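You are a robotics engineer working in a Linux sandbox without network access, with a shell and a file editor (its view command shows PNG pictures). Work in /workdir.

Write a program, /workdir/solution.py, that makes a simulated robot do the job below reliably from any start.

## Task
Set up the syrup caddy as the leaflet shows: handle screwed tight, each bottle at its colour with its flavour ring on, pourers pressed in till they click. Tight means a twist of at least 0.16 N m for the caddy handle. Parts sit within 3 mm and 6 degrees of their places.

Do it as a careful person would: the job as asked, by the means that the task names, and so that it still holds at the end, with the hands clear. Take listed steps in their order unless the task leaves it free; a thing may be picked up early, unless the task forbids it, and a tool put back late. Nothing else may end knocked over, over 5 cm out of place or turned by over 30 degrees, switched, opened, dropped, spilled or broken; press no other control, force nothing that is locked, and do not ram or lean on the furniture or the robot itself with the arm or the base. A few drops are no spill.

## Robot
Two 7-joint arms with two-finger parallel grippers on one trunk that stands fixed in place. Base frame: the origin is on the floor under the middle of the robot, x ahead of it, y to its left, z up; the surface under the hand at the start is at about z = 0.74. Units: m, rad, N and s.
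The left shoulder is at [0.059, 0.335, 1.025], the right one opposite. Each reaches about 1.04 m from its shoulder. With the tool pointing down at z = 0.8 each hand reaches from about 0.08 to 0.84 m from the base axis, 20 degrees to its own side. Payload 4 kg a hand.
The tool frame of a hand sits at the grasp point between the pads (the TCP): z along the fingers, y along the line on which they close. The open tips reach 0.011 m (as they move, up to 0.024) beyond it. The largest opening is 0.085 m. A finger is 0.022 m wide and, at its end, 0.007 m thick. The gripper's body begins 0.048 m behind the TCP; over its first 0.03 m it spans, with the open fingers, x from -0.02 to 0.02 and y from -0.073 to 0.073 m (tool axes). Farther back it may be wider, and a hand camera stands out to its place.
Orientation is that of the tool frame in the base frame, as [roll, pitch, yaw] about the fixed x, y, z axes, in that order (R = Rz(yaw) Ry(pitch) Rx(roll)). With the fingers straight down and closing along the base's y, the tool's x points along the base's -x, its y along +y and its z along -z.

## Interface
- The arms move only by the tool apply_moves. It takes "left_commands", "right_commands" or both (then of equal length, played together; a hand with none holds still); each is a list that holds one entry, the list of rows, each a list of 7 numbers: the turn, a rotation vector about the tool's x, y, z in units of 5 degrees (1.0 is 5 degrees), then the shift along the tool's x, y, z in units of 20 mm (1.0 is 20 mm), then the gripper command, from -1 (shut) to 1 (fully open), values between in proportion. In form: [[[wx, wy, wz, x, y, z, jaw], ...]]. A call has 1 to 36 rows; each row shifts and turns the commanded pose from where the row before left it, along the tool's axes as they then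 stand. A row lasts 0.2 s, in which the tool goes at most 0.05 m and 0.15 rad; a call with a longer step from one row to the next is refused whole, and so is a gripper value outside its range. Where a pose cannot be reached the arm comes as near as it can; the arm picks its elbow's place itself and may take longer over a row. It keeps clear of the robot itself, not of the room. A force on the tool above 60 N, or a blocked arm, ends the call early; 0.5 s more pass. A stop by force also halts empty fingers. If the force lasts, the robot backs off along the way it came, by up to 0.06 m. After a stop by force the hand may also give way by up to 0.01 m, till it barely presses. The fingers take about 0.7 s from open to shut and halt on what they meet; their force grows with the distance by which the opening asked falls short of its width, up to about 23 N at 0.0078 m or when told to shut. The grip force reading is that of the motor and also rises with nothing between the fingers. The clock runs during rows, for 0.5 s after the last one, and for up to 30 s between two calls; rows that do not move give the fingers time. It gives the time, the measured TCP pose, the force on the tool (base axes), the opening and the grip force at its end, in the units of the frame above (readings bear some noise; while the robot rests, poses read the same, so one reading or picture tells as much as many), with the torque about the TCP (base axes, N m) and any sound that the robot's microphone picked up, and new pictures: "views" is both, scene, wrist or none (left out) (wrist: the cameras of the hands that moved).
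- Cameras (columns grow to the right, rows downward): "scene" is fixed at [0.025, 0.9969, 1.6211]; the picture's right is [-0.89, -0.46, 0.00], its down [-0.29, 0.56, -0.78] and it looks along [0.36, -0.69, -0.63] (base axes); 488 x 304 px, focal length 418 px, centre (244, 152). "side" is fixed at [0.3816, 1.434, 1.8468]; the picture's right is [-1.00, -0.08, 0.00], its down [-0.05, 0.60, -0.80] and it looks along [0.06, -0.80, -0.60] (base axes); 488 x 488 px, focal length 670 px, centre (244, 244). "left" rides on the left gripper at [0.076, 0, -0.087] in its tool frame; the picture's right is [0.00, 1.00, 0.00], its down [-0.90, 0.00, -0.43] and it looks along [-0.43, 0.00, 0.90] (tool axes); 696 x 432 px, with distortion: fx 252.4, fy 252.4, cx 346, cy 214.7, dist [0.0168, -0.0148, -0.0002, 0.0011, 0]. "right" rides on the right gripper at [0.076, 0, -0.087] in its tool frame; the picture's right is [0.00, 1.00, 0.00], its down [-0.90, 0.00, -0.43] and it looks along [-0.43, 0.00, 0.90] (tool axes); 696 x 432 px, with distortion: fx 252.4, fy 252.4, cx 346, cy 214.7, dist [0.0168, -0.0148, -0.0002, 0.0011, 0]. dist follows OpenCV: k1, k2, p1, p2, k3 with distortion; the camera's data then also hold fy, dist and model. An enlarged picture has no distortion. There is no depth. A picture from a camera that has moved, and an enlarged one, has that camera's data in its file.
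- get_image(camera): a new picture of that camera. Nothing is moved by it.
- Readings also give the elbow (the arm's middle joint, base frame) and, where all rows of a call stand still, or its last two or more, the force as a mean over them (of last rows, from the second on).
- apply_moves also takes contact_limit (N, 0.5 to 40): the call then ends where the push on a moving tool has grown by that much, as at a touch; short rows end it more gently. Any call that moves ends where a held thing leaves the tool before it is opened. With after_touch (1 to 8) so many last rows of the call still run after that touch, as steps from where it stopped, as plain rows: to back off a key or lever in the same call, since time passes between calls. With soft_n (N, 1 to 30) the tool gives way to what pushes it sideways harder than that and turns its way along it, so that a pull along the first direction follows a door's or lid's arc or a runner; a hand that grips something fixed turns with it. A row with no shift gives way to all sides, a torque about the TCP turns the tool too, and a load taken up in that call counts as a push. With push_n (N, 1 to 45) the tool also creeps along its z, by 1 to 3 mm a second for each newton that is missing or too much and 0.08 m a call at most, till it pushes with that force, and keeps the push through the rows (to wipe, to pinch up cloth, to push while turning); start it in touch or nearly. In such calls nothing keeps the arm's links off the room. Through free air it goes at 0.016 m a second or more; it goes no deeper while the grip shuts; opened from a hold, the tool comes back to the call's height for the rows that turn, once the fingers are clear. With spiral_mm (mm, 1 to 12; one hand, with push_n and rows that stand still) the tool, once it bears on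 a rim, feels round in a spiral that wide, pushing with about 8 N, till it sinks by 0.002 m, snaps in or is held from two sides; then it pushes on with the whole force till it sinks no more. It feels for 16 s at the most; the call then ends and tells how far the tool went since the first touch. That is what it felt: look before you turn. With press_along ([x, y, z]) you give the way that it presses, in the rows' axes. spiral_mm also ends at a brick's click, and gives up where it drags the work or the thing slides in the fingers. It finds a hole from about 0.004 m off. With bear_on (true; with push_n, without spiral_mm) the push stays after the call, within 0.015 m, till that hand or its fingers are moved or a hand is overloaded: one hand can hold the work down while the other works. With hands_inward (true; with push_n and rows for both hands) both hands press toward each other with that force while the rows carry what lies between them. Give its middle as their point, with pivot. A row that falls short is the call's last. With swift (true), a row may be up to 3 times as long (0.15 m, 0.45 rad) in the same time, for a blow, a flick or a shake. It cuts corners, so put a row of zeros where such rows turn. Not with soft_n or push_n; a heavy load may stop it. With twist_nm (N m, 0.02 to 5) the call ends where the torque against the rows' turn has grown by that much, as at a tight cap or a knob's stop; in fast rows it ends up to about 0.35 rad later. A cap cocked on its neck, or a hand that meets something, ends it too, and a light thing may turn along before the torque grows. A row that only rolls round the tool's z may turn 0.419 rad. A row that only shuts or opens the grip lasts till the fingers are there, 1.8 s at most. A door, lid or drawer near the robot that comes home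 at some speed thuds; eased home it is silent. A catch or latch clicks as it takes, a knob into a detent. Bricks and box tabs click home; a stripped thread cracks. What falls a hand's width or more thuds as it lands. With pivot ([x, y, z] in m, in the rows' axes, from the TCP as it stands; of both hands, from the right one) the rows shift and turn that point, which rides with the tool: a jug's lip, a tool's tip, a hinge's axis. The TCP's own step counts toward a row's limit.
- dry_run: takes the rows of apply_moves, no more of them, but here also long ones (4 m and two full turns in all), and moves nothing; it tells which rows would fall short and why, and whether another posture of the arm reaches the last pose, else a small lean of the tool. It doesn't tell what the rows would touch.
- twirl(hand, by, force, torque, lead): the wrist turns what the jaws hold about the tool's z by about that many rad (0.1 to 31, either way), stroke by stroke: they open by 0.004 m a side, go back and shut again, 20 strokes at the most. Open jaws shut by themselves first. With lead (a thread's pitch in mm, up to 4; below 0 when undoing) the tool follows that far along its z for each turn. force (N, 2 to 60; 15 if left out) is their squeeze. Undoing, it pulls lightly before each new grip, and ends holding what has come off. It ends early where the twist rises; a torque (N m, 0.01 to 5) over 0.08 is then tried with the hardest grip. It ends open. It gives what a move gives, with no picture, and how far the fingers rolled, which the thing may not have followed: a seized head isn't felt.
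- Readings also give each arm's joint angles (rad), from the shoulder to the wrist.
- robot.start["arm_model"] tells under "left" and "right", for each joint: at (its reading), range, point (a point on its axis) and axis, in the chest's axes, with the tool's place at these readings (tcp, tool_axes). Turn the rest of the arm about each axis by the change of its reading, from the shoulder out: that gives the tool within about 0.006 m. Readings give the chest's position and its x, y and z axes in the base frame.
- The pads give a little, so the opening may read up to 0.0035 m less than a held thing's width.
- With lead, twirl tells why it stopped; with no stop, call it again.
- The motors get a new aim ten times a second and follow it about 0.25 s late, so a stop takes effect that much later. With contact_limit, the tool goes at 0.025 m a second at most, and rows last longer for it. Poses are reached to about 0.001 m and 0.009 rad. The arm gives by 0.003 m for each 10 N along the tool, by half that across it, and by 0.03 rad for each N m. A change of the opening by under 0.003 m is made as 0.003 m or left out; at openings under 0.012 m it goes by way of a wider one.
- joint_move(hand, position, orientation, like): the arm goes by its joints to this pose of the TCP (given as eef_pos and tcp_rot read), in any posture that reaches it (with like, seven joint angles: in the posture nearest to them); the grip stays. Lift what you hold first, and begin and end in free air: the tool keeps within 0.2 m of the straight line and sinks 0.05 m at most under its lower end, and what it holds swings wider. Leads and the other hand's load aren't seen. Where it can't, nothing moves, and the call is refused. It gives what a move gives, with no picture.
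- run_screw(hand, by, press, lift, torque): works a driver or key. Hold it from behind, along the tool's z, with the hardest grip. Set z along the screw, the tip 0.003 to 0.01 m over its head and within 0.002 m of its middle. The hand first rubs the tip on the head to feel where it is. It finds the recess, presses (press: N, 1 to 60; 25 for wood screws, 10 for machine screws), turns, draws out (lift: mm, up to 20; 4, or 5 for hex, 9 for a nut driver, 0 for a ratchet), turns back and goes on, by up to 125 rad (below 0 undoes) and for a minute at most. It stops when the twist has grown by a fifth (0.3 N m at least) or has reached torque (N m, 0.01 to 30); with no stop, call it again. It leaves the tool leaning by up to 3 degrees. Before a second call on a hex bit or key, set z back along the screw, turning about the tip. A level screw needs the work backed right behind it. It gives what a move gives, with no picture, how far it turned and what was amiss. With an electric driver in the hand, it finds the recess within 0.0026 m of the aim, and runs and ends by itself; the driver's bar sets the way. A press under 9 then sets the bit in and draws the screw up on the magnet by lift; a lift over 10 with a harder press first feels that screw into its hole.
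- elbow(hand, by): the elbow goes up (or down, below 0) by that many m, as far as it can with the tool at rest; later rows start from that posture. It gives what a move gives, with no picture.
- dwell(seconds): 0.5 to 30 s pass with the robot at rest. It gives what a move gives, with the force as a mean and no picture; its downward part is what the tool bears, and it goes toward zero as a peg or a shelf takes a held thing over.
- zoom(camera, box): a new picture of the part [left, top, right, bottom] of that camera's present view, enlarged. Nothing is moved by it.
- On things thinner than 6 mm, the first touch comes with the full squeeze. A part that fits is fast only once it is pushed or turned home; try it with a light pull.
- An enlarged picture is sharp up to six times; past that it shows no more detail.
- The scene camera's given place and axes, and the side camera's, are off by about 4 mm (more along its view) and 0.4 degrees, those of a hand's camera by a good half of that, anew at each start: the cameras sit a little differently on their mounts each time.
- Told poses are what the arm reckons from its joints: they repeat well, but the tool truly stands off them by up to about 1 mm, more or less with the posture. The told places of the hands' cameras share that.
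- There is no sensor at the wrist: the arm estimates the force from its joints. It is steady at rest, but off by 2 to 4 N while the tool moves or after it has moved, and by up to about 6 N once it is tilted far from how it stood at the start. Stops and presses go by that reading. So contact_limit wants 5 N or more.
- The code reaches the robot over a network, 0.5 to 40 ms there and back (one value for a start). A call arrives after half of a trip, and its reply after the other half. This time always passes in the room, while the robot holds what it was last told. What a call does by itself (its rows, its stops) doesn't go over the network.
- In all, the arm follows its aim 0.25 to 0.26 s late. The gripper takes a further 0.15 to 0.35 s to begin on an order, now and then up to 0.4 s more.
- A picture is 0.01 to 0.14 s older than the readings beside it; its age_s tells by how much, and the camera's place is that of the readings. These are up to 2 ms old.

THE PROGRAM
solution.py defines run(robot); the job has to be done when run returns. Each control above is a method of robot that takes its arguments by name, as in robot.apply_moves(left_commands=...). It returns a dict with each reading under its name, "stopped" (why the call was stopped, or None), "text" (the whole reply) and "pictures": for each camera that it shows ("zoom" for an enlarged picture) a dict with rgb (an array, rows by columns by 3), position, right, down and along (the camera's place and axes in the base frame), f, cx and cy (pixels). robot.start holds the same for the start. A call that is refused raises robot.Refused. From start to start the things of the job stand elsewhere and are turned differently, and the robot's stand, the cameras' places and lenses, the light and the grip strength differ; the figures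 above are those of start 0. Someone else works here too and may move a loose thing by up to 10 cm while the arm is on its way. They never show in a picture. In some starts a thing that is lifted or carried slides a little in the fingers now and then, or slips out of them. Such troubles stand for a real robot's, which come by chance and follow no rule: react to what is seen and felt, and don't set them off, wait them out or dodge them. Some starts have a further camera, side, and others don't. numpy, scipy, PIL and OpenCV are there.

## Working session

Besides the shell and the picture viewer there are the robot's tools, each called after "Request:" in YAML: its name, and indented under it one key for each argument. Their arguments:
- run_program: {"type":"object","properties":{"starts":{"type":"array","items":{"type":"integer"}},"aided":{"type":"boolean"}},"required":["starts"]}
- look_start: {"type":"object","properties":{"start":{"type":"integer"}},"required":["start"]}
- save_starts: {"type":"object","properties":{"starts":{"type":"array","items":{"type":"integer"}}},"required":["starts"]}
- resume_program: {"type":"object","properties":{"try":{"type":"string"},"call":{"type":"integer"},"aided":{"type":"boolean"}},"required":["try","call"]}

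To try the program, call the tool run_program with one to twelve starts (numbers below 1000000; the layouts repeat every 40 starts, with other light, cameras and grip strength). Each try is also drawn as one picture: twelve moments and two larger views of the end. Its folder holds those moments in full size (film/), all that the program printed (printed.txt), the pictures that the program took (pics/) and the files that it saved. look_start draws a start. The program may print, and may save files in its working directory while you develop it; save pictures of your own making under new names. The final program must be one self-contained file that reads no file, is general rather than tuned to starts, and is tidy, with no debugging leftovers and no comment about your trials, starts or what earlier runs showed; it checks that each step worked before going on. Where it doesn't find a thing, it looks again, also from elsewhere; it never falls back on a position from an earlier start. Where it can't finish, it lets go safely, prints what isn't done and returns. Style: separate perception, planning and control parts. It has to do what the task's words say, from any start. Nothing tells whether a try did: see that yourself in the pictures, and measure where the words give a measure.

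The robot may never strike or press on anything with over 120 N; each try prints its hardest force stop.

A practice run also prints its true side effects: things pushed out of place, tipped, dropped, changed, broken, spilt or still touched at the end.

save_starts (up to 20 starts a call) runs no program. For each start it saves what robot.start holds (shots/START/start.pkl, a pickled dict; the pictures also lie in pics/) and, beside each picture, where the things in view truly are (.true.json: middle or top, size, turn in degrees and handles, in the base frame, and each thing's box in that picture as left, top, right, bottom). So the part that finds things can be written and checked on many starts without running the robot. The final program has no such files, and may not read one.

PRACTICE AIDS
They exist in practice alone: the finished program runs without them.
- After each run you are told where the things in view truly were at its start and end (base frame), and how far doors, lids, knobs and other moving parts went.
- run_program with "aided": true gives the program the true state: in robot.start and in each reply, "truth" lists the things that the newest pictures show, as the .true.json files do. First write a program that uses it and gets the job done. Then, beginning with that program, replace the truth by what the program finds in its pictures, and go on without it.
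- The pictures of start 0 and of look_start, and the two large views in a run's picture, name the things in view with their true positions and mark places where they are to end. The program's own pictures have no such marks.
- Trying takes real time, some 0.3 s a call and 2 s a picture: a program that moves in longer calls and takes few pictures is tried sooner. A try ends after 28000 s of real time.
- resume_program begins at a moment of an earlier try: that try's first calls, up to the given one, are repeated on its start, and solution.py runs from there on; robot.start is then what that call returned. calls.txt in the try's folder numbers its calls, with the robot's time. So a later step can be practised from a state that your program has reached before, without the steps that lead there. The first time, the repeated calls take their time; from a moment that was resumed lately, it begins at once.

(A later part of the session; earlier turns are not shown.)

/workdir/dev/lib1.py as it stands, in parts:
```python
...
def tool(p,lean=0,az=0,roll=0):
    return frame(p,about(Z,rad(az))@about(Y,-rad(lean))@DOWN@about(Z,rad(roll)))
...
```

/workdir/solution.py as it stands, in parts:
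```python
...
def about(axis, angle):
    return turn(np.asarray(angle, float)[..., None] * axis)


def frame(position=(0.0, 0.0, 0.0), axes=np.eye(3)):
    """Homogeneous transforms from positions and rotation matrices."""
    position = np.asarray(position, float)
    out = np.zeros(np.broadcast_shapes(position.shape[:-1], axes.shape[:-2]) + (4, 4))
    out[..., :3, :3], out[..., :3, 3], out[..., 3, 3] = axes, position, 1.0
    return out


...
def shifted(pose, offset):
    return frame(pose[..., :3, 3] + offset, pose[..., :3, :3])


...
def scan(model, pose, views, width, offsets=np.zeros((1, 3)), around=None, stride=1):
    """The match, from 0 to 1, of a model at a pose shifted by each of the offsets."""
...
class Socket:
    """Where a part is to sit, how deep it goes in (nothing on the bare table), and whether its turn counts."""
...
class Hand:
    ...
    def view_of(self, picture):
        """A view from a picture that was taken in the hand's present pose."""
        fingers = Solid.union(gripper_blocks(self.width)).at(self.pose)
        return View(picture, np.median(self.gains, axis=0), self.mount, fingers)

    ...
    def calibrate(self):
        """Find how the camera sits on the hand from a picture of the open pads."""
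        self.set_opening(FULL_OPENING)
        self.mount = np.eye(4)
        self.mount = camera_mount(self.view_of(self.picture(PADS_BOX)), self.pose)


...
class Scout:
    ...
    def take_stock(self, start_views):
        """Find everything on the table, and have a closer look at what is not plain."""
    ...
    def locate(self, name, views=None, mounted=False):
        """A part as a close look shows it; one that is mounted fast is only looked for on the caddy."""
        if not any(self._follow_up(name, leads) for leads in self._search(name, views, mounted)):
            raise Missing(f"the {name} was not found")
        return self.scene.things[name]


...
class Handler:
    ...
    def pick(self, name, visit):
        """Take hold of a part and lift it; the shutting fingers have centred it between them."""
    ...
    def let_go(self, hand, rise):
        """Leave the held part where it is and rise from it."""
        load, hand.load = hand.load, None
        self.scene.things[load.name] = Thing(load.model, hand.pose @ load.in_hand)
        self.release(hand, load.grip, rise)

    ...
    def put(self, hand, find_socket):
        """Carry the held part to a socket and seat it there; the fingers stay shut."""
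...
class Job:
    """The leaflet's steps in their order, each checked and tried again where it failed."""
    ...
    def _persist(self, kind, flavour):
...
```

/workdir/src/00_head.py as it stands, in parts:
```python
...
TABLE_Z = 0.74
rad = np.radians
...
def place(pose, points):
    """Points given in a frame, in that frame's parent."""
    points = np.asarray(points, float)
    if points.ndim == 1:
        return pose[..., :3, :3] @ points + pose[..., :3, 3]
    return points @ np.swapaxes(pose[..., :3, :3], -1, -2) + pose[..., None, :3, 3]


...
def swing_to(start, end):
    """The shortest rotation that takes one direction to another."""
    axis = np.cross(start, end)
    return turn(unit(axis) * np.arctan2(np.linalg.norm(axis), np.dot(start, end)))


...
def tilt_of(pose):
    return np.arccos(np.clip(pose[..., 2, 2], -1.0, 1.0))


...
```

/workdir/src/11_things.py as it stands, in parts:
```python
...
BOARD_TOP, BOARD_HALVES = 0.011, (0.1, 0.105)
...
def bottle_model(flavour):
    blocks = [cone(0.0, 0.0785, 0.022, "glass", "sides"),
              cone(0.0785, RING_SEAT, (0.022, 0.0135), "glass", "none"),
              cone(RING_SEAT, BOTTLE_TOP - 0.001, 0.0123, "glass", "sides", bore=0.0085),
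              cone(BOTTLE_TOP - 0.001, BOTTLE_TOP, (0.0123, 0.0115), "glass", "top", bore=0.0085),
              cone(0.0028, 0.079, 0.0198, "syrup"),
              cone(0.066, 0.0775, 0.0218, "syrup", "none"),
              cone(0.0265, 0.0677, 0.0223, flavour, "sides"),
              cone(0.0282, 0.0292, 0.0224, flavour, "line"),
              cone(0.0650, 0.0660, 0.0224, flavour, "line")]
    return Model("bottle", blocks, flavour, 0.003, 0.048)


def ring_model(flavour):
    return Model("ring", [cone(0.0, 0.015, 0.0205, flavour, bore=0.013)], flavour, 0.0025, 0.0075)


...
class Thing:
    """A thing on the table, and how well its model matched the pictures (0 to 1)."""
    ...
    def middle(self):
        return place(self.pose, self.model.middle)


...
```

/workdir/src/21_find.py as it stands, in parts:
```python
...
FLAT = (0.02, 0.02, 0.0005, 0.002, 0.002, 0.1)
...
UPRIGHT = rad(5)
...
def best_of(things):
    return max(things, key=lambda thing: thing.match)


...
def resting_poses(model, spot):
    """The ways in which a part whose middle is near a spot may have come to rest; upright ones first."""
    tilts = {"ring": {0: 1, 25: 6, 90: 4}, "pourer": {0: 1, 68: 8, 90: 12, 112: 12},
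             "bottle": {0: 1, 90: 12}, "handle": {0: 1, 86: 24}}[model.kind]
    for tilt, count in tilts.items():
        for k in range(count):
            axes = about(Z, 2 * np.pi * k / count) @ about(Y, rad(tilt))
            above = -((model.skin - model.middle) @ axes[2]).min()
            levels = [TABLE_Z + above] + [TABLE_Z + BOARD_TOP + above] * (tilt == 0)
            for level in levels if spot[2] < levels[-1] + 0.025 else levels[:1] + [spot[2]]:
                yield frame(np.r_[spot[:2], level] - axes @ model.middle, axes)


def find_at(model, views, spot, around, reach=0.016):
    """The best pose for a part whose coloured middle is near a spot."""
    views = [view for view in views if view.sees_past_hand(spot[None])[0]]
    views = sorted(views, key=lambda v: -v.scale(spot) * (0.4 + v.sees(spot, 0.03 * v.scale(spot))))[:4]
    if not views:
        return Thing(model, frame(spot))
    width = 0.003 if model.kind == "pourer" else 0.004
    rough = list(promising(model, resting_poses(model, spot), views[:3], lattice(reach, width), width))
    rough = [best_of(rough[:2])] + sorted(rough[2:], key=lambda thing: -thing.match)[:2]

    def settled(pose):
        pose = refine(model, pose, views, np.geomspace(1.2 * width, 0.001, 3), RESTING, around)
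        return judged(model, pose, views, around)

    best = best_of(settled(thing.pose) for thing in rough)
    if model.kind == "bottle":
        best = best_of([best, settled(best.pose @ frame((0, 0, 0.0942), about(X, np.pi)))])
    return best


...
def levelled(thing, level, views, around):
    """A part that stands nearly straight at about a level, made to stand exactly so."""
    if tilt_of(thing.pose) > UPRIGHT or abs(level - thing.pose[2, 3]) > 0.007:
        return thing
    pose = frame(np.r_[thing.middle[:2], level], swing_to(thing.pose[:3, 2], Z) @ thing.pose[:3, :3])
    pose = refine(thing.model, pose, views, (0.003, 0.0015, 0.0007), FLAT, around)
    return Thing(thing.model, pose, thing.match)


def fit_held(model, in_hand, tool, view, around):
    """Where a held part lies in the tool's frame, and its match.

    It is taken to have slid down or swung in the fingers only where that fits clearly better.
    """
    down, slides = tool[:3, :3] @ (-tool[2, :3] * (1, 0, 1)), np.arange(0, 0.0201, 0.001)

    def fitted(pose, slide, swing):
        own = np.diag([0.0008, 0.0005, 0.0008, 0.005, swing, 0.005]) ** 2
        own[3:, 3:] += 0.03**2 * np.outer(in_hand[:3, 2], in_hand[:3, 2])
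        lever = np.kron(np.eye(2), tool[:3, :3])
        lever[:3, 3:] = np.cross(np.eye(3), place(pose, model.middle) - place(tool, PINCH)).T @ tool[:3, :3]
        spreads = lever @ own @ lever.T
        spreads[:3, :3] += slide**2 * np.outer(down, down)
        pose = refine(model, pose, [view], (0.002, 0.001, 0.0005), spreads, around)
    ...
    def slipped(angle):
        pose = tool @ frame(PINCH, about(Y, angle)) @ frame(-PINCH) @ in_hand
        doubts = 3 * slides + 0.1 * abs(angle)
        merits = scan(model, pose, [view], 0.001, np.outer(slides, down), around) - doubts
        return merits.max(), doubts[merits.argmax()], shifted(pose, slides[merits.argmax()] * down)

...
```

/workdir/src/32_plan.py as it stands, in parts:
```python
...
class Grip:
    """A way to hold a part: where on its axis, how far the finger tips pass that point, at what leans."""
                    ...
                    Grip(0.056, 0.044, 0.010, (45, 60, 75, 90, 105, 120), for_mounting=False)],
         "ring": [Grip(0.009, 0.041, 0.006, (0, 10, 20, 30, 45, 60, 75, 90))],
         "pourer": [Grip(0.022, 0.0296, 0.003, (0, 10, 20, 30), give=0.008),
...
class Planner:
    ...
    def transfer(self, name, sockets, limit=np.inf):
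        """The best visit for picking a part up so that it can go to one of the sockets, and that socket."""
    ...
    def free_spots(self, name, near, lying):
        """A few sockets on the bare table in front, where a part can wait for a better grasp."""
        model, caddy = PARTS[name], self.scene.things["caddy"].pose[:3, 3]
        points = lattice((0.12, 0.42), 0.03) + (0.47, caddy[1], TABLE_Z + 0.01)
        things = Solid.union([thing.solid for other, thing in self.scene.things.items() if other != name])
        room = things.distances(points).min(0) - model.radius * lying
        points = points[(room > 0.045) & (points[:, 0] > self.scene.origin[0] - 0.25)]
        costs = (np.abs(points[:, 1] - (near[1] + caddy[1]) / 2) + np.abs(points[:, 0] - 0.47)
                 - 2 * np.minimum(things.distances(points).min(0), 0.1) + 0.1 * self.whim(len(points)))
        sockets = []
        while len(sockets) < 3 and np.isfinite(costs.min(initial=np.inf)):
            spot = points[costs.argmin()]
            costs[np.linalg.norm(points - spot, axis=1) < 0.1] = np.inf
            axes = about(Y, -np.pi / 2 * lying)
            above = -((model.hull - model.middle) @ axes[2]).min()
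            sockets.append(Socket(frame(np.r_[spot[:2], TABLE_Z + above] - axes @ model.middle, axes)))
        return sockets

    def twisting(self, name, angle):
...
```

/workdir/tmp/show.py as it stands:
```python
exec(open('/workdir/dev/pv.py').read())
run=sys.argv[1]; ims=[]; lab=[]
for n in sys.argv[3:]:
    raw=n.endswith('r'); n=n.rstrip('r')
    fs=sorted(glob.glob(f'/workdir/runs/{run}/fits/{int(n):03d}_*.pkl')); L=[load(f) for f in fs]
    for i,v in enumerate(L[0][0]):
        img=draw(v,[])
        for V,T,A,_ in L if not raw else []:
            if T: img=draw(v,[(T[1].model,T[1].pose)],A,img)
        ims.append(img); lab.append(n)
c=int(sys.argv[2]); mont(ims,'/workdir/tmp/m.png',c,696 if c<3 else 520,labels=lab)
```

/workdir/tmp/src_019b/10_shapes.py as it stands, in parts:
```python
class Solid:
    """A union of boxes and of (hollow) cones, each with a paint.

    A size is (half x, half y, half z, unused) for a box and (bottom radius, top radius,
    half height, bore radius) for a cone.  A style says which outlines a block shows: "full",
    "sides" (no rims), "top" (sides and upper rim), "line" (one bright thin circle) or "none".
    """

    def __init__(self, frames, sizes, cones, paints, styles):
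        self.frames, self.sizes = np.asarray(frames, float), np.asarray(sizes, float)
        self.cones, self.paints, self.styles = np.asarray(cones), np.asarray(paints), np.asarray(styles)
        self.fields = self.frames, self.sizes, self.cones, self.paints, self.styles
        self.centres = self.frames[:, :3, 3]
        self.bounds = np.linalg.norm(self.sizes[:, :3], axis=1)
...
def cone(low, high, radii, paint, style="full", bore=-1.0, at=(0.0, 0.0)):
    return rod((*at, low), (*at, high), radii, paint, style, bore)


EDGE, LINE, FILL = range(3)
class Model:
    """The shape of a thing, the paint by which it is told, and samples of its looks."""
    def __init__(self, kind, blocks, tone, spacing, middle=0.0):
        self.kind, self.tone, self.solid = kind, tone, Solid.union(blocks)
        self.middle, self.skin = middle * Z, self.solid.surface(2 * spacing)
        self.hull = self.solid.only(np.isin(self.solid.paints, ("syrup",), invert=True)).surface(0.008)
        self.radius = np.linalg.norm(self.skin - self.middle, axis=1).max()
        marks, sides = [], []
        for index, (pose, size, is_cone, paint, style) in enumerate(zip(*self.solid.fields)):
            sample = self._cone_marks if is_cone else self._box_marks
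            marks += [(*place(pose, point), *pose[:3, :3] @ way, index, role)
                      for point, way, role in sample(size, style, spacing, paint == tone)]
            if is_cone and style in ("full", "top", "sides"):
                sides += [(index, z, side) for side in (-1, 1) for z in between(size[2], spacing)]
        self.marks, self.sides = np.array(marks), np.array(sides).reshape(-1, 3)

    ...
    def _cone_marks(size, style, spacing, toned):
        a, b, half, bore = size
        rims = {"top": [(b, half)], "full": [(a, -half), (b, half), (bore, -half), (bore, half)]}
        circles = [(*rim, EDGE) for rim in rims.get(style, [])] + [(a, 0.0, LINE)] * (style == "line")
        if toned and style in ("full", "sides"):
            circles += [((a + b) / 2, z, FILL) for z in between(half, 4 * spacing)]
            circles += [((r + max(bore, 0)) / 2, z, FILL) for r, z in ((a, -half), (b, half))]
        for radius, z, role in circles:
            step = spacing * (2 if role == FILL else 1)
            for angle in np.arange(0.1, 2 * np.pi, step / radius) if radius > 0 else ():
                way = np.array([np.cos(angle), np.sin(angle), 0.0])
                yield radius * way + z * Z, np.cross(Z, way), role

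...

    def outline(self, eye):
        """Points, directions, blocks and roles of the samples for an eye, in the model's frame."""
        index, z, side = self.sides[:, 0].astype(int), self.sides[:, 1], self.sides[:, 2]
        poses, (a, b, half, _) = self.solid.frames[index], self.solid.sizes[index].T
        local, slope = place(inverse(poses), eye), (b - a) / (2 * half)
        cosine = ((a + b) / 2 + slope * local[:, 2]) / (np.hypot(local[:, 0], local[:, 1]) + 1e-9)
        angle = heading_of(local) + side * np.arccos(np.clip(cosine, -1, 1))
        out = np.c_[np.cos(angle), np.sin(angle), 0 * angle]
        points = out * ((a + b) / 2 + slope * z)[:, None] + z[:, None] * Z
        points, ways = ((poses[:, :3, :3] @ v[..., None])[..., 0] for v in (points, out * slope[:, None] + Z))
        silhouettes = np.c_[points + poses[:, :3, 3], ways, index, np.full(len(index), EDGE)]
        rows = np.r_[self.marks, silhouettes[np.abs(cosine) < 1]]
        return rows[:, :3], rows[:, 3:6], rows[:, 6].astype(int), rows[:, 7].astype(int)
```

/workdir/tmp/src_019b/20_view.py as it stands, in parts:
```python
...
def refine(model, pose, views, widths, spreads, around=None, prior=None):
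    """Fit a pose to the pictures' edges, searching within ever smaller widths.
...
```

View /workdir/tmp/m.png

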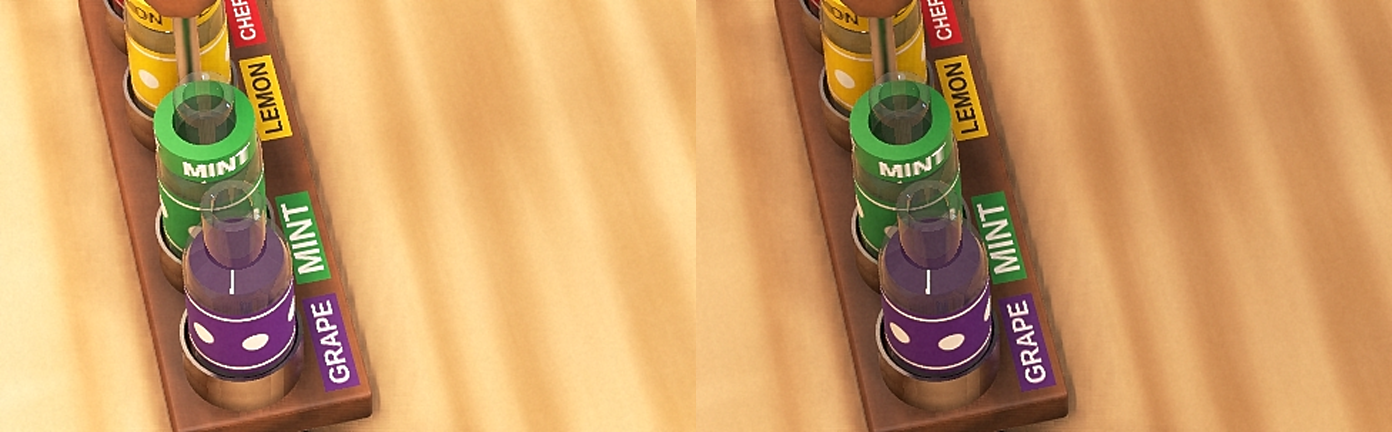

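```bash
cd /workdir && cp -r src tmp/src_020 && cat > tmp/sub.py <<'EOF'
def sub(f, a, b):
    f='/workdir/src/'+f; s=open(f).read(); assert s.count(a)==1, (f, a, s.count(a)); open(f,'w').write(s.replace(a,b))
EOF
python - <<'EOF'
exec(open('/workdir/tmp/sub.py').read())
sub('10_shapes.py','''    "sides" (no rims), "top" (sides and upper rim), "line" (one bright thin circle) or "none".''',
'''    "skirt" (all but the bore's upper rim), "bore" (its rims alone), "sides" (no rims), "top"
    (sides and upper rim), "line" (one bright thin circle) or "none".''')
sub('10_shapes.py','''            if is_cone and style in ("full", "top", "sides"):''','''            if is_cone and style in ("full", "skirt", "top", "sides"):''')
sub('10_shapes.py','''        rims = {"top": [(b, half)], "full": [(a, -half), (b, half), (bore, -half), (bore, half)]}
        circles = [(*rim, EDGE) for rim in rims.get(style, [])] + [(a, 0.0, LINE)] * (style == "line")
        if toned and style in ("full", "sides"):''','''        rims = [(b, half), (a, -half), (bore, -half), (bore, half)]
        rims = {"full": rims, "skirt": rims[:3], "bore": rims[2:], "top": rims[:1]}.get(style, [])
        circles = [(*rim, EDGE) for rim in rims] + [(a, 0.0, LINE)] * (style == "line")
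        if toned and style in ("full", "skirt", "sides"):''')
sub('11_things.py','''    return Model("ring", [cone(0.0, 0.015, 0.0205, flavour, bore=0.013)], flavour, 0.0025, 0.0075)''',
'''    """The bore widens at the underside."""
    blocks = [cone(0.0, 0.015, 0.0205, flavour, "skirt", 0.0165), cone(0.0048, 0.015, 0.0166, flavour, "bore", 0.013)]
    return Model("ring", blocks, flavour, 0.0025, 0.0075)''')
sub('11_things.py','''flavour, 0.003, 0.048)''','''flavour, 0.003, 0.0471)''')
sub('21_find.py','''    if model.kind == "bottle":
        best = best_of([best, settled(best.pose @ frame((0, 0, 0.0942), about(X, np.pi)))])''',
'''    if model.kind in ("bottle", "ring"):
        best = best_of([best, settled(best.pose @ frame(2 * model.middle, about(X, np.pi)))])''')
sub('32_plan.py','''         "ring": [Grip(0.009, 0.041, 0.006, (0, 10, 20, 30, 45, 60, 75, 90))],''',
'''         "ring": [Grip(0.009, 0.041, 0.006, (0, 10, 20, 30, 45, 60, 75, 90)),
                  Grip(0.006, 0.041, 0.006, (135, 150, 160), for_mounting=False, for_standing=False)],''')
sub('21_find.py','''    It is taken to have slid down or swung in the fingers only where that fits clearly better.
    """
    down, slides = tool[:3, :3] @ (-tool[2, :3] * (1, 0, 1)), np.arange(0, 0.0201, 0.001)
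''','''    It is taken to have slid down, crept in or swung in the fingers only where that fits clearly better.
    """
    down = tool[:3, :3] @ (-tool[2, :3] * (1, 0, 1))
    slides = np.r_[np.outer(np.linspace(0, 0.02, 21), down), np.outer(np.linspace(0.001, 0.01, 10), -tool[:3, 2])]
''')
sub('21_find.py','''        doubts = 3 * slides + 0.1 * abs(angle)
        merits = scan(model, pose, [view], 0.001, np.outer(slides, down), around) - doubts
        return merits.max(), doubts[merits.argmax()], shifted(pose, slides[merits.argmax()] * down)''',
'''        doubts = 3 * np.linalg.norm(slides, axis=1) + 0.1 * abs(angle)
        merits = scan(model, pose, [view], 0.001, slides, around) - doubts
        return merits.max(), doubts[merits.argmax()], shifted(pose, slides[merits.argmax()])''')
EOF
cat > dev/flip.py <<'EOF'
def _do(self):
    for hand in self.hands.values(): hand.calibrate()
    self.scout.take_stock([hand.view_of(self.start_pictures[side]) for side, hand in self.hands.items()])
    self._persist('bottle', 'mint'); name = 'mint ring'
    for stage in range(2):
        thing = self.scout.locate(name)
        sockets = self.planner.free_spots(name, thing.middle, not stage)
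        if stage: sockets = [Socket(s.pose @ frame(2 * thing.model.middle, about(X, np.pi))) for s in sockets]
        visit, socket = self.planner.transfer(name, sockets)
        hand = self.handler.pick(name, visit)
        self.handler.let_go(hand, self.handler.put(hand, lambda: socket).rise)
    self._persist('ring', 'mint')
Job.do = _do
EOF
cat dev/build.sh; dev/build.sh dev/flip.py; tail -3 solution.py
```

```text
#!/bin/sh
cd /workdir
if [ "$1" = final ]; then cat src/*.py > solution.py; else cat src/*.py dev/trace.py $1 > solution.py; fi
python3 -m pyflakes solution.py 2>/dev/null; python3 -m py_compile solution.py && wc -l solution.py
2333 solution.py
        self.handler.let_go(hand, self.handler.put(hand, lambda: socket).rise)
    self._persist('ring', 'mint')
Job.do = _do
```

Request:
run_program:
  starts: [6]
  aided: true

```text
start 6: the program crashed; ended at 219 s after 88 calls; force stops 0; side effects: none; picture: runs/024_start6/film.png
truly, at the start (base frame, m): grape syrup bottle middle [0.667, 0.227, 0.809], turned -84.0 degrees; grape flavour ring middle [0.476, -0.291, 0.747], turned 115.0 degrees; mint syrup bottle middle [0.51, 0.296, 0.809], turned -56.0 degrees; mint flavour ring middle [0.603, -0.412, 0.758], turned -90.0 degrees; lemon syrup bottle middle [0.663, 0.317, 0.809], turned -89.0 degrees; lemon flavour ring middle [0.604, -0.25, 0.758], turned -90.0 degrees; cherry syrup bottle middle [0.521, 0.187, 0.809], turned -175.0 degrees; cherry flavour ring middle [0.584, -0.324, 0.758], turned -102.0 degrees; caddy handle middle [0.607, 0.25, 0.831], turned -89.0 degrees; pourer middle [0.681, -0.251, 0.788], turned -90.0 degrees; pourer middle [0.681, -0.305, 0.788], turned -90.0 degrees; pourer middle [0.705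, -0.351, 0.787], turned 8.0 degrees; pourer middle [0.621, -0.474, 0.776], turned -22.0 degrees; syrup caddy middle [0.58, -0.05, 0.762], turned -90.0 degrees; bottle board middle [0.607, 0.25, 0.752], turned -89.0 degrees; syrup caddy leaflet middle [0.842, -0.063, 0.873], turned -90.0 degrees
truly, at the end (base frame, m): grape syrup bottle middle [0.667, 0.227, 0.809], turned -84.0 degrees; grape flavour ring middle [0.476, -0.291, 0.747], turned 115.0 degrees; mint syrup bottle middle [0.586, -0.01, 0.818], turned -125.0 degrees; mint flavour ring middle [0.441, -0.06, 0.76], turned 90.0 degrees; lemon syrup bottle middle [0.663, 0.317, 0.809], turned -89.0 degrees; lemon flavour ring middle [0.604, -0.25, 0.758], turned -90.0 degrees; cherry syrup bottle middle [0.521, 0.187, 0.809], turned -175.0 degrees; cherry flavour ring middle [0.584, -0.324, 0.758], turned -102.0 degrees; caddy handle middle [0.607, 0.25, 0.831], turned -89.0 degrees; pourer middle [0.681, -0.251, 0.788], turned -90.0 degrees; pourer middle [0.681, -0.305, 0.788], turned -90.0 degrees; pourer middle [0.705, -0.351, 0.787], turned 8.0 degrees; pourer middle [0.621, -0.474, 0.776], turned -22.0 degrees; cocktail napkin middle [0.405, 0.598, 0.755], its own corners [[0.382, 0.62, 0.744], [0.371, 0.72, 0.741], [0.394, 0.536, 0.773], [0.487, 0.552, 0.74]], 32% lying open; pourer board middle [0.626, -0.332, 0.754], turned -90.0 degrees; bottle board middle [0.607, 0.25, 0.752], turned -89.0 degrees
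Not done: caddy handle, lemon bottle, grape bottle, cherry bottle, mint ring, lemon ring, grape ring, cherry ring, mint pourer, lemon pourer, grape pourer, cherry pourer
Traceback (most recent call last):
  File "solution.py", line 2317, in run
    try: _run(_Proxy(robot))
         ~~~~^^^^^^^^^^^^^^^
  File "solution.py", line 2220, in run
    job.do()
    ~~~~~~^^
  File "solution.py", line 2329, in _do
    visit, socket = self.planner.transfer(name, sockets)
    ^^^^^^^^^^^^^
TypeError: cannot unpack non-iterable NoneType object
```

```bash
cd /workdir && cp tmp/solution_020.py solution.py; sed -n '/_close_look mint ring/,$p' runs/024_start6/log.txt | grep -v "caddy/lab\|\. apply\|route\|board/woo" | cut -c1-185 | tail -60
```

```text
 166.4 #60   = _close_look mint ring ring/min m0.96 [ 0.6031 -0.4134  0.7592] t0 h-6 ERR[ 0.1 -1.4  1.2] t0 y0 
 166.4 #60   = transfer right h0.009 at [ 0.601 -0.403  0.779] lean 30 cam-0.5 out [0.    0.    0.035] -> TABLE [ 0.447 -0.05   0.76 ] (1.6s)
 166.4 #60   > pick mint ring
 172.2 #63    = followed ring/min m0.87 [ 0.6034 -0.4147  0.7591] t0 h-6 ERR[ 0.4 -2.7  1.1] t0 y0 d[ 0.3 -1.3 -0.1] 
 179.0 #69    = fit_held ring/min m0.83 [ 0.603  -0.4155  0.7946] t1 h-6 ERR[ 0.  -2.5  0.6] t0 y0 d[-0.7 -0.2  0.5] 0.5deg 
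 179.0 #69   > put 
 179.0 #69    = placing right h0.009 at [ 0.42  -0.049  0.772] lean 60 cam+0.9 out [0.    0.    0.022] 
 189.8 #73    = fit_held ring/min m0.69 [ 0.44   -0.0512  0.7821] t90 h180 ERR[-1.  -1.2 -2.9] t90 y183 d[-0.1  0.6 -0.1] 0.6deg 
 190.8 #75    = fit_held ring/min m0.84 [ 0.4394 -0.051   0.774 ] t90 h180 ERR[-0.6 -2.  -3. ] t90 y183 d[-0.   0.9  0.2] 1.0deg 
 194.0 #77    = _lower -2.1 mm 
 211.6 #86   = _close_look mint ring ring/min m0.94 [ 0.4407 -0.0606  0.7622] t91 h-179 ERR[-0.3 -0.6  2.2] t90 y180 
 211.6 #86   = transfer NONE 
 211.6 #86   > make_safe 
 211.6 #86    > set_down 
 214.9 #87    > set_down 
 218.5 #88   Traceback (most recent call last):
  File "solution.py", line 2317, in run
    try: _run(_Proxy(robot))
         ~~~~^^^^^^^^^^^^^^^
  File "solution.py", line 2220, in run
    job.do()
    ~~~~~~^^
  File "solution.py", line 2329, in _do
    visit, socket = self.planner.transfer(name, sockets)
    ^^^^^^^^^^^^^
TypeError: cannot unpack non-iterable NoneType object

 218.5 #88   END MB 258 cpu 46 wall 264
```

```bash
cd /workdir && python - <<'EOF'
exec(open('/workdir/tmp/sub.py').read())
sub('32_plan.py','''        sockets = []
        while len(sockets) < 3 and np.isfinite(costs.min(initial=np.inf)):
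            spot = points[costs.argmin()]
            costs[np.linalg.norm(points - spot, axis=1) < 0.1] = np.inf
            axes = about(Y, -np.pi / 2 * lying)
            above = -((model.hull - model.middle) @ axes[2]).min()
            sockets.append(Socket(frame(np.r_[spot[:2], TABLE_Z + above] - axes @ model.middle, axes)))
        return sockets
''','''        spots, headings = [], (90, -90) if lying and model.kind == "ring" else (0,)
        while len(spots) < 3 and np.isfinite(costs.min(initial=np.inf)):
            spots.append(points[costs.argmin()])
            costs[np.linalg.norm(points - spots[-1], axis=1) < 0.1] = np.inf
        return [Socket(model.resting(spot, about(Z, rad(heading)) @ about(Y, -np.pi / 2 * lying), TABLE_Z))
                for spot in spots for heading in headings]
''')
sub('10_shapes.py','''    def outline(self, eye):''','''    def resting(self, spot, axes, level):
        """The pose with these axes that has the middle over a spot and the lowest point at a level."""
        above = -((self.skin - self.middle) @ axes[2]).min()
        return frame(np.r_[spot[:2], level + above] - axes @ self.middle, axes)

    def outline(self, eye):''')
sub('21_find.py','''            above = -((model.skin - model.middle) @ axes[2]).min()
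            levels = [TABLE_Z + above] + [TABLE_Z + BOARD_TOP + above] * (tilt == 0)
            for level in levels if spot[2] < levels[-1] + 0.025 else levels[:1] + [spot[2]]:
                yield frame(np.r_[spot[:2], level] - axes @ model.middle, axes)
''','''            poses = [model.resting(spot, axes, level) for level in [TABLE_Z] + [TABLE_Z + BOARD_TOP] * (tilt == 0)]
            high = spot[2] > place(poses[-1], model.middle)[2] + 0.025
            yield from [poses[0], frame(spot - axes @ model.middle, axes)] if high else poses
''')
EOF
dev/build.sh dev/flip.py
```

```text
2335 solution.py
```

Request:
run_program:
  starts: [6]
  aided: true

```text
start 6: the program ran to its end; ended at 341 s after 154 calls; force stops 0; side effects: none; picture: runs/025_start6/film.png
truly, at the start (base frame, m): grape syrup bottle middle [0.667, 0.227, 0.809], turned -84.0 degrees; grape flavour ring middle [0.476, -0.291, 0.747], turned 115.0 degrees; mint syrup bottle middle [0.51, 0.296, 0.809], turned -56.0 degrees; mint flavour ring middle [0.603, -0.412, 0.758], turned -90.0 degrees; lemon syrup bottle middle [0.663, 0.317, 0.809], turned -89.0 degrees; lemon flavour ring middle [0.604, -0.25, 0.758], turned -90.0 degrees; cherry syrup bottle middle [0.521, 0.187, 0.809], turned -175.0 degrees; cherry flavour ring middle [0.584, -0.324, 0.758], turned -102.0 degrees; caddy handle middle [0.607, 0.25, 0.831], turned -89.0 degrees; pourer middle [0.681, -0.251, 0.788], turned -90.0 degrees; pourer middle [0.681, -0.305, 0.788], turned -90.0 degrees; pourer middle [0.705, -0.351, 0.787], turned 8.0 degrees; pourer middle [0.621, -0.474, 0.776], turned -22.0 degrees; syrup caddy middle [0.58, -0.05, 0.762], turned -90.0 degrees; bottle board middle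 [0.607, 0.25, 0.752], turned -89.0 degrees; syrup caddy leaflet middle [0.842, -0.063, 0.873], turned -90.0 degrees
truly, at the end (base frame, m): grape syrup bottle middle [0.667, 0.227, 0.809], turned -84.0 degrees; grape flavour ring middle [0.476, -0.291, 0.747], turned 115.0 degrees; mint syrup bottle middle [0.587, -0.01, 0.818], turned -47.0 degrees; mint flavour ring middle [0.441, -0.051, 0.747], turned 22.0 degrees; lemon syrup bottle middle [0.663, 0.317, 0.809], turned -89.0 degrees; lemon flavour ring middle [0.604, -0.25, 0.758], turned -90.0 degrees; cherry syrup bottle middle [0.521, 0.187, 0.809], turned -175.0 degrees; cherry flavour ring middle [0.584, -0.324, 0.758], turned -102.0 degrees; caddy handle middle [0.607, 0.25, 0.831], turned -89.0 degrees; pourer middle [0.681, -0.251, 0.788], turned -90.0 degrees; pourer middle [0.681, -0.305, 0.788], turned -90.0 degrees; pourer middle [0.705, -0.351, 0.787], turned 8.0 degrees; pourer middle [0.621, -0.474, 0.776], turned -22.0 degrees; cocktail napkin middle [0.405, 0.598, 0.755], its own corners [[0.382, 0.62, 0.744], [0.371, 0.72, 0.741], [0.394, 0.536, 0.773], [0.487, 0.552, 0.74]], 32% lying open; pourer board middle [0.626, -0.332, 0.754], turned -90.0 degrees; bottle board middle [0.607, 0.25, 0.752], turned -89.0 degrees
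mint ring: no grasp was found for the mint ring
mint ring: no grasp was found for the mint ring
mint ring: no grasp was found for the mint ring
mint ring: no grasp was found for the mint ring
mint ring: no grasp was found for the mint ring
mint ring: no grasp was found for the mint ring
Not done: caddy handle, lemon bottle, grape bottle, cherry bottle, mint ring, lemon ring, grape ring, cherry ring, mint pourer, lemon pourer, grape pourer, cherry pourer
```

```bash
cd /workdir && cp tmp/solution_020.py solution.py; sed -n '/_close_look mint ring/,$p' runs/025_start6/log.txt | grep -v "caddy/lab\|\. apply\|route\|board/woo" | cut -c1-185 | tail -60
```

```text
 263.6 #109   = fit_held ring/min m0.78 [ 0.4395 -0.0506  0.7614] t179 h-13 ERR[-0.5  0.4 -0.6] t178 y112 d[0.3 0.2 0.5] 0.3deg 
 268.8 #114   = _lower -0.8 mm 
 270.9 #116  > _advance =================== ring mint
 277.5 #121   = _close_look mint ring ring/min m0.88 [ 0.4421 -0.0512  0.7449] t180 h-10 ERR[ 1.1 -0.2 -2.1] t180 y112 
 277.5 #121   = transfer NONE 
 277.5 #121   = transfer NONE 
 277.5 #121   = transfer NONE (1.2s)
 277.5 #121   !! TROUBLE in _advance no grasp was found for the mint ring
 277.5 #121  > make_safe 
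 281.9 #122   > set_down 
 281.9 #122   > set_down 
 281.9 #122  > _advance =================== ring mint
 288.0 #126   = _close_look mint ring ring/min m0.88 [ 0.4423 -0.0514  0.7451] t180 h39 ERR[ 1.3 -0.4 -1.9] t180 y112 
 288.0 #126   = transfer NONE 
 288.0 #126   = transfer NONE 
 288.0 #126   = transfer NONE (1.1s)
 288.0 #126   !! TROUBLE in _advance no grasp was found for the mint ring
 288.0 #126  > make_safe 
 292.3 #127   > set_down 
 292.3 #127   > set_down 
 292.3 #127  > _advance =================== ring mint
 298.5 #131   = _close_look mint ring ring/min m0.88 [ 0.4421 -0.0513  0.7451] t180 h-14 ERR[ 1.1 -0.3 -1.9] t180 y112 
 298.5 #131   = transfer NONE 
 298.5 #131   = transfer NONE 
 298.5 #131   = transfer NONE 
 298.5 #131   !! TROUBLE in _advance no grasp was found for the mint ring
 298.5 #131  > make_safe 
 302.2 #132   > set_down 
 302.2 #132   > set_down 
 302.2 #132  > _advance =================== ring mint
 308.6 #136   = _close_look mint ring ring/min m0.86 [ 0.4422 -0.0517  0.7451] t180 h-36 ERR[ 1.2 -0.7 -1.9] t180 y112 
 308.6 #136   = transfer NONE 
 308.6 #136   = transfer NONE 
 308.6 #136   = transfer NONE 
 308.6 #136   !! TROUBLE in _advance no grasp was found for the mint ring
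 308.6 #136  > make_safe 
 312.3 #137   > set_down 
 312.3 #137   > set_down 
 312.3 #137  > _advance =================== ring mint
 321.0 #141   = _close_look mint ring ring/min m0.88 [ 0.4423 -0.051   0.7451] t180 h47 ERR[ 1.3  0.  -1.9] t180 y112 
 321.0 #141   = transfer NONE 
 321.0 #141   = transfer NONE 
 321.0 #141   = transfer NONE 
 321.0 #141   !! TROUBLE in _advance no grasp was found for the mint ring
 321.0 #141  > make_safe 
 324.6 #142   > set_down 
 324.6 #142   > set_down 
 324.6 #142  > _advance =================== ring mint
 330.9 #146   = _close_look mint ring ring/min m0.85 [ 0.4417 -0.0513  0.7454] t179 h-74 ERR[ 0.7 -0.3 -1.6] t180 y112 
 330.9 #146   = transfer NONE 
 330.9 #146   = transfer NONE 
 330.9 #146   = transfer NONE 
 330.9 #146   !! TROUBLE in _advance no grasp was found for the mint ring
 330.9 #146  > make_safe 
 334.5 #147   > set_down 
 334.5 #147   > set_down 
 334.5 #147  > make_safe 
 336.8 #148   > set_down 
 336.8 #148   > set_down 
 340.7 #149  END MB 258 cpu 57 wall 371
```

```bash
cd /workdir && python - <<'EOF'
exec(open('/workdir/tmp/sub.py').read())
sub('21_find.py','''    """A part that stands nearly straight at about a level, made to stand exactly so."""
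    if tilt_of(thing.pose) > UPRIGHT or abs(level - thing.pose[2, 3]) > 0.007:
        return thing
    pose = frame(np.r_[thing.middle[:2], level], swing_to(thing.pose[:3, 2], Z) @ thing.pose[:3, :3])
    pose = refine(thing.model, pose, views, (0.003, 0.0015, 0.0007), FLAT, around)
    return Thing(thing.model, pose, thing.match)
''','''    """A part that stands nearly straight at about a level, or seems sunk in the table, made to rest exactly."""
    model, axes = thing.model, thing.pose[:3, :3]
    lowest = place(thing.pose, model.skin)[:, 2].min()
    if abs(axes[2, 2]) > np.cos(UPRIGHT) and abs(level - lowest) < 0.007:
        pose = model.resting(thing.middle, swing_to(axes[:, 2], np.sign(axes[2, 2]) * Z) @ axes, level)
    elif lowest < TABLE_Z:
        pose = model.resting(thing.middle, axes, TABLE_Z)
    else:
        return thing
    return Thing(model, refine(model, pose, views, (0.003, 0.0015, 0.0007), FLAT, around), thing.match)
''')
EOF
export OMP_NUM_THREADS=1; python tmp/show.py 025_start6 2 121 109
```

```text
(no output)
```

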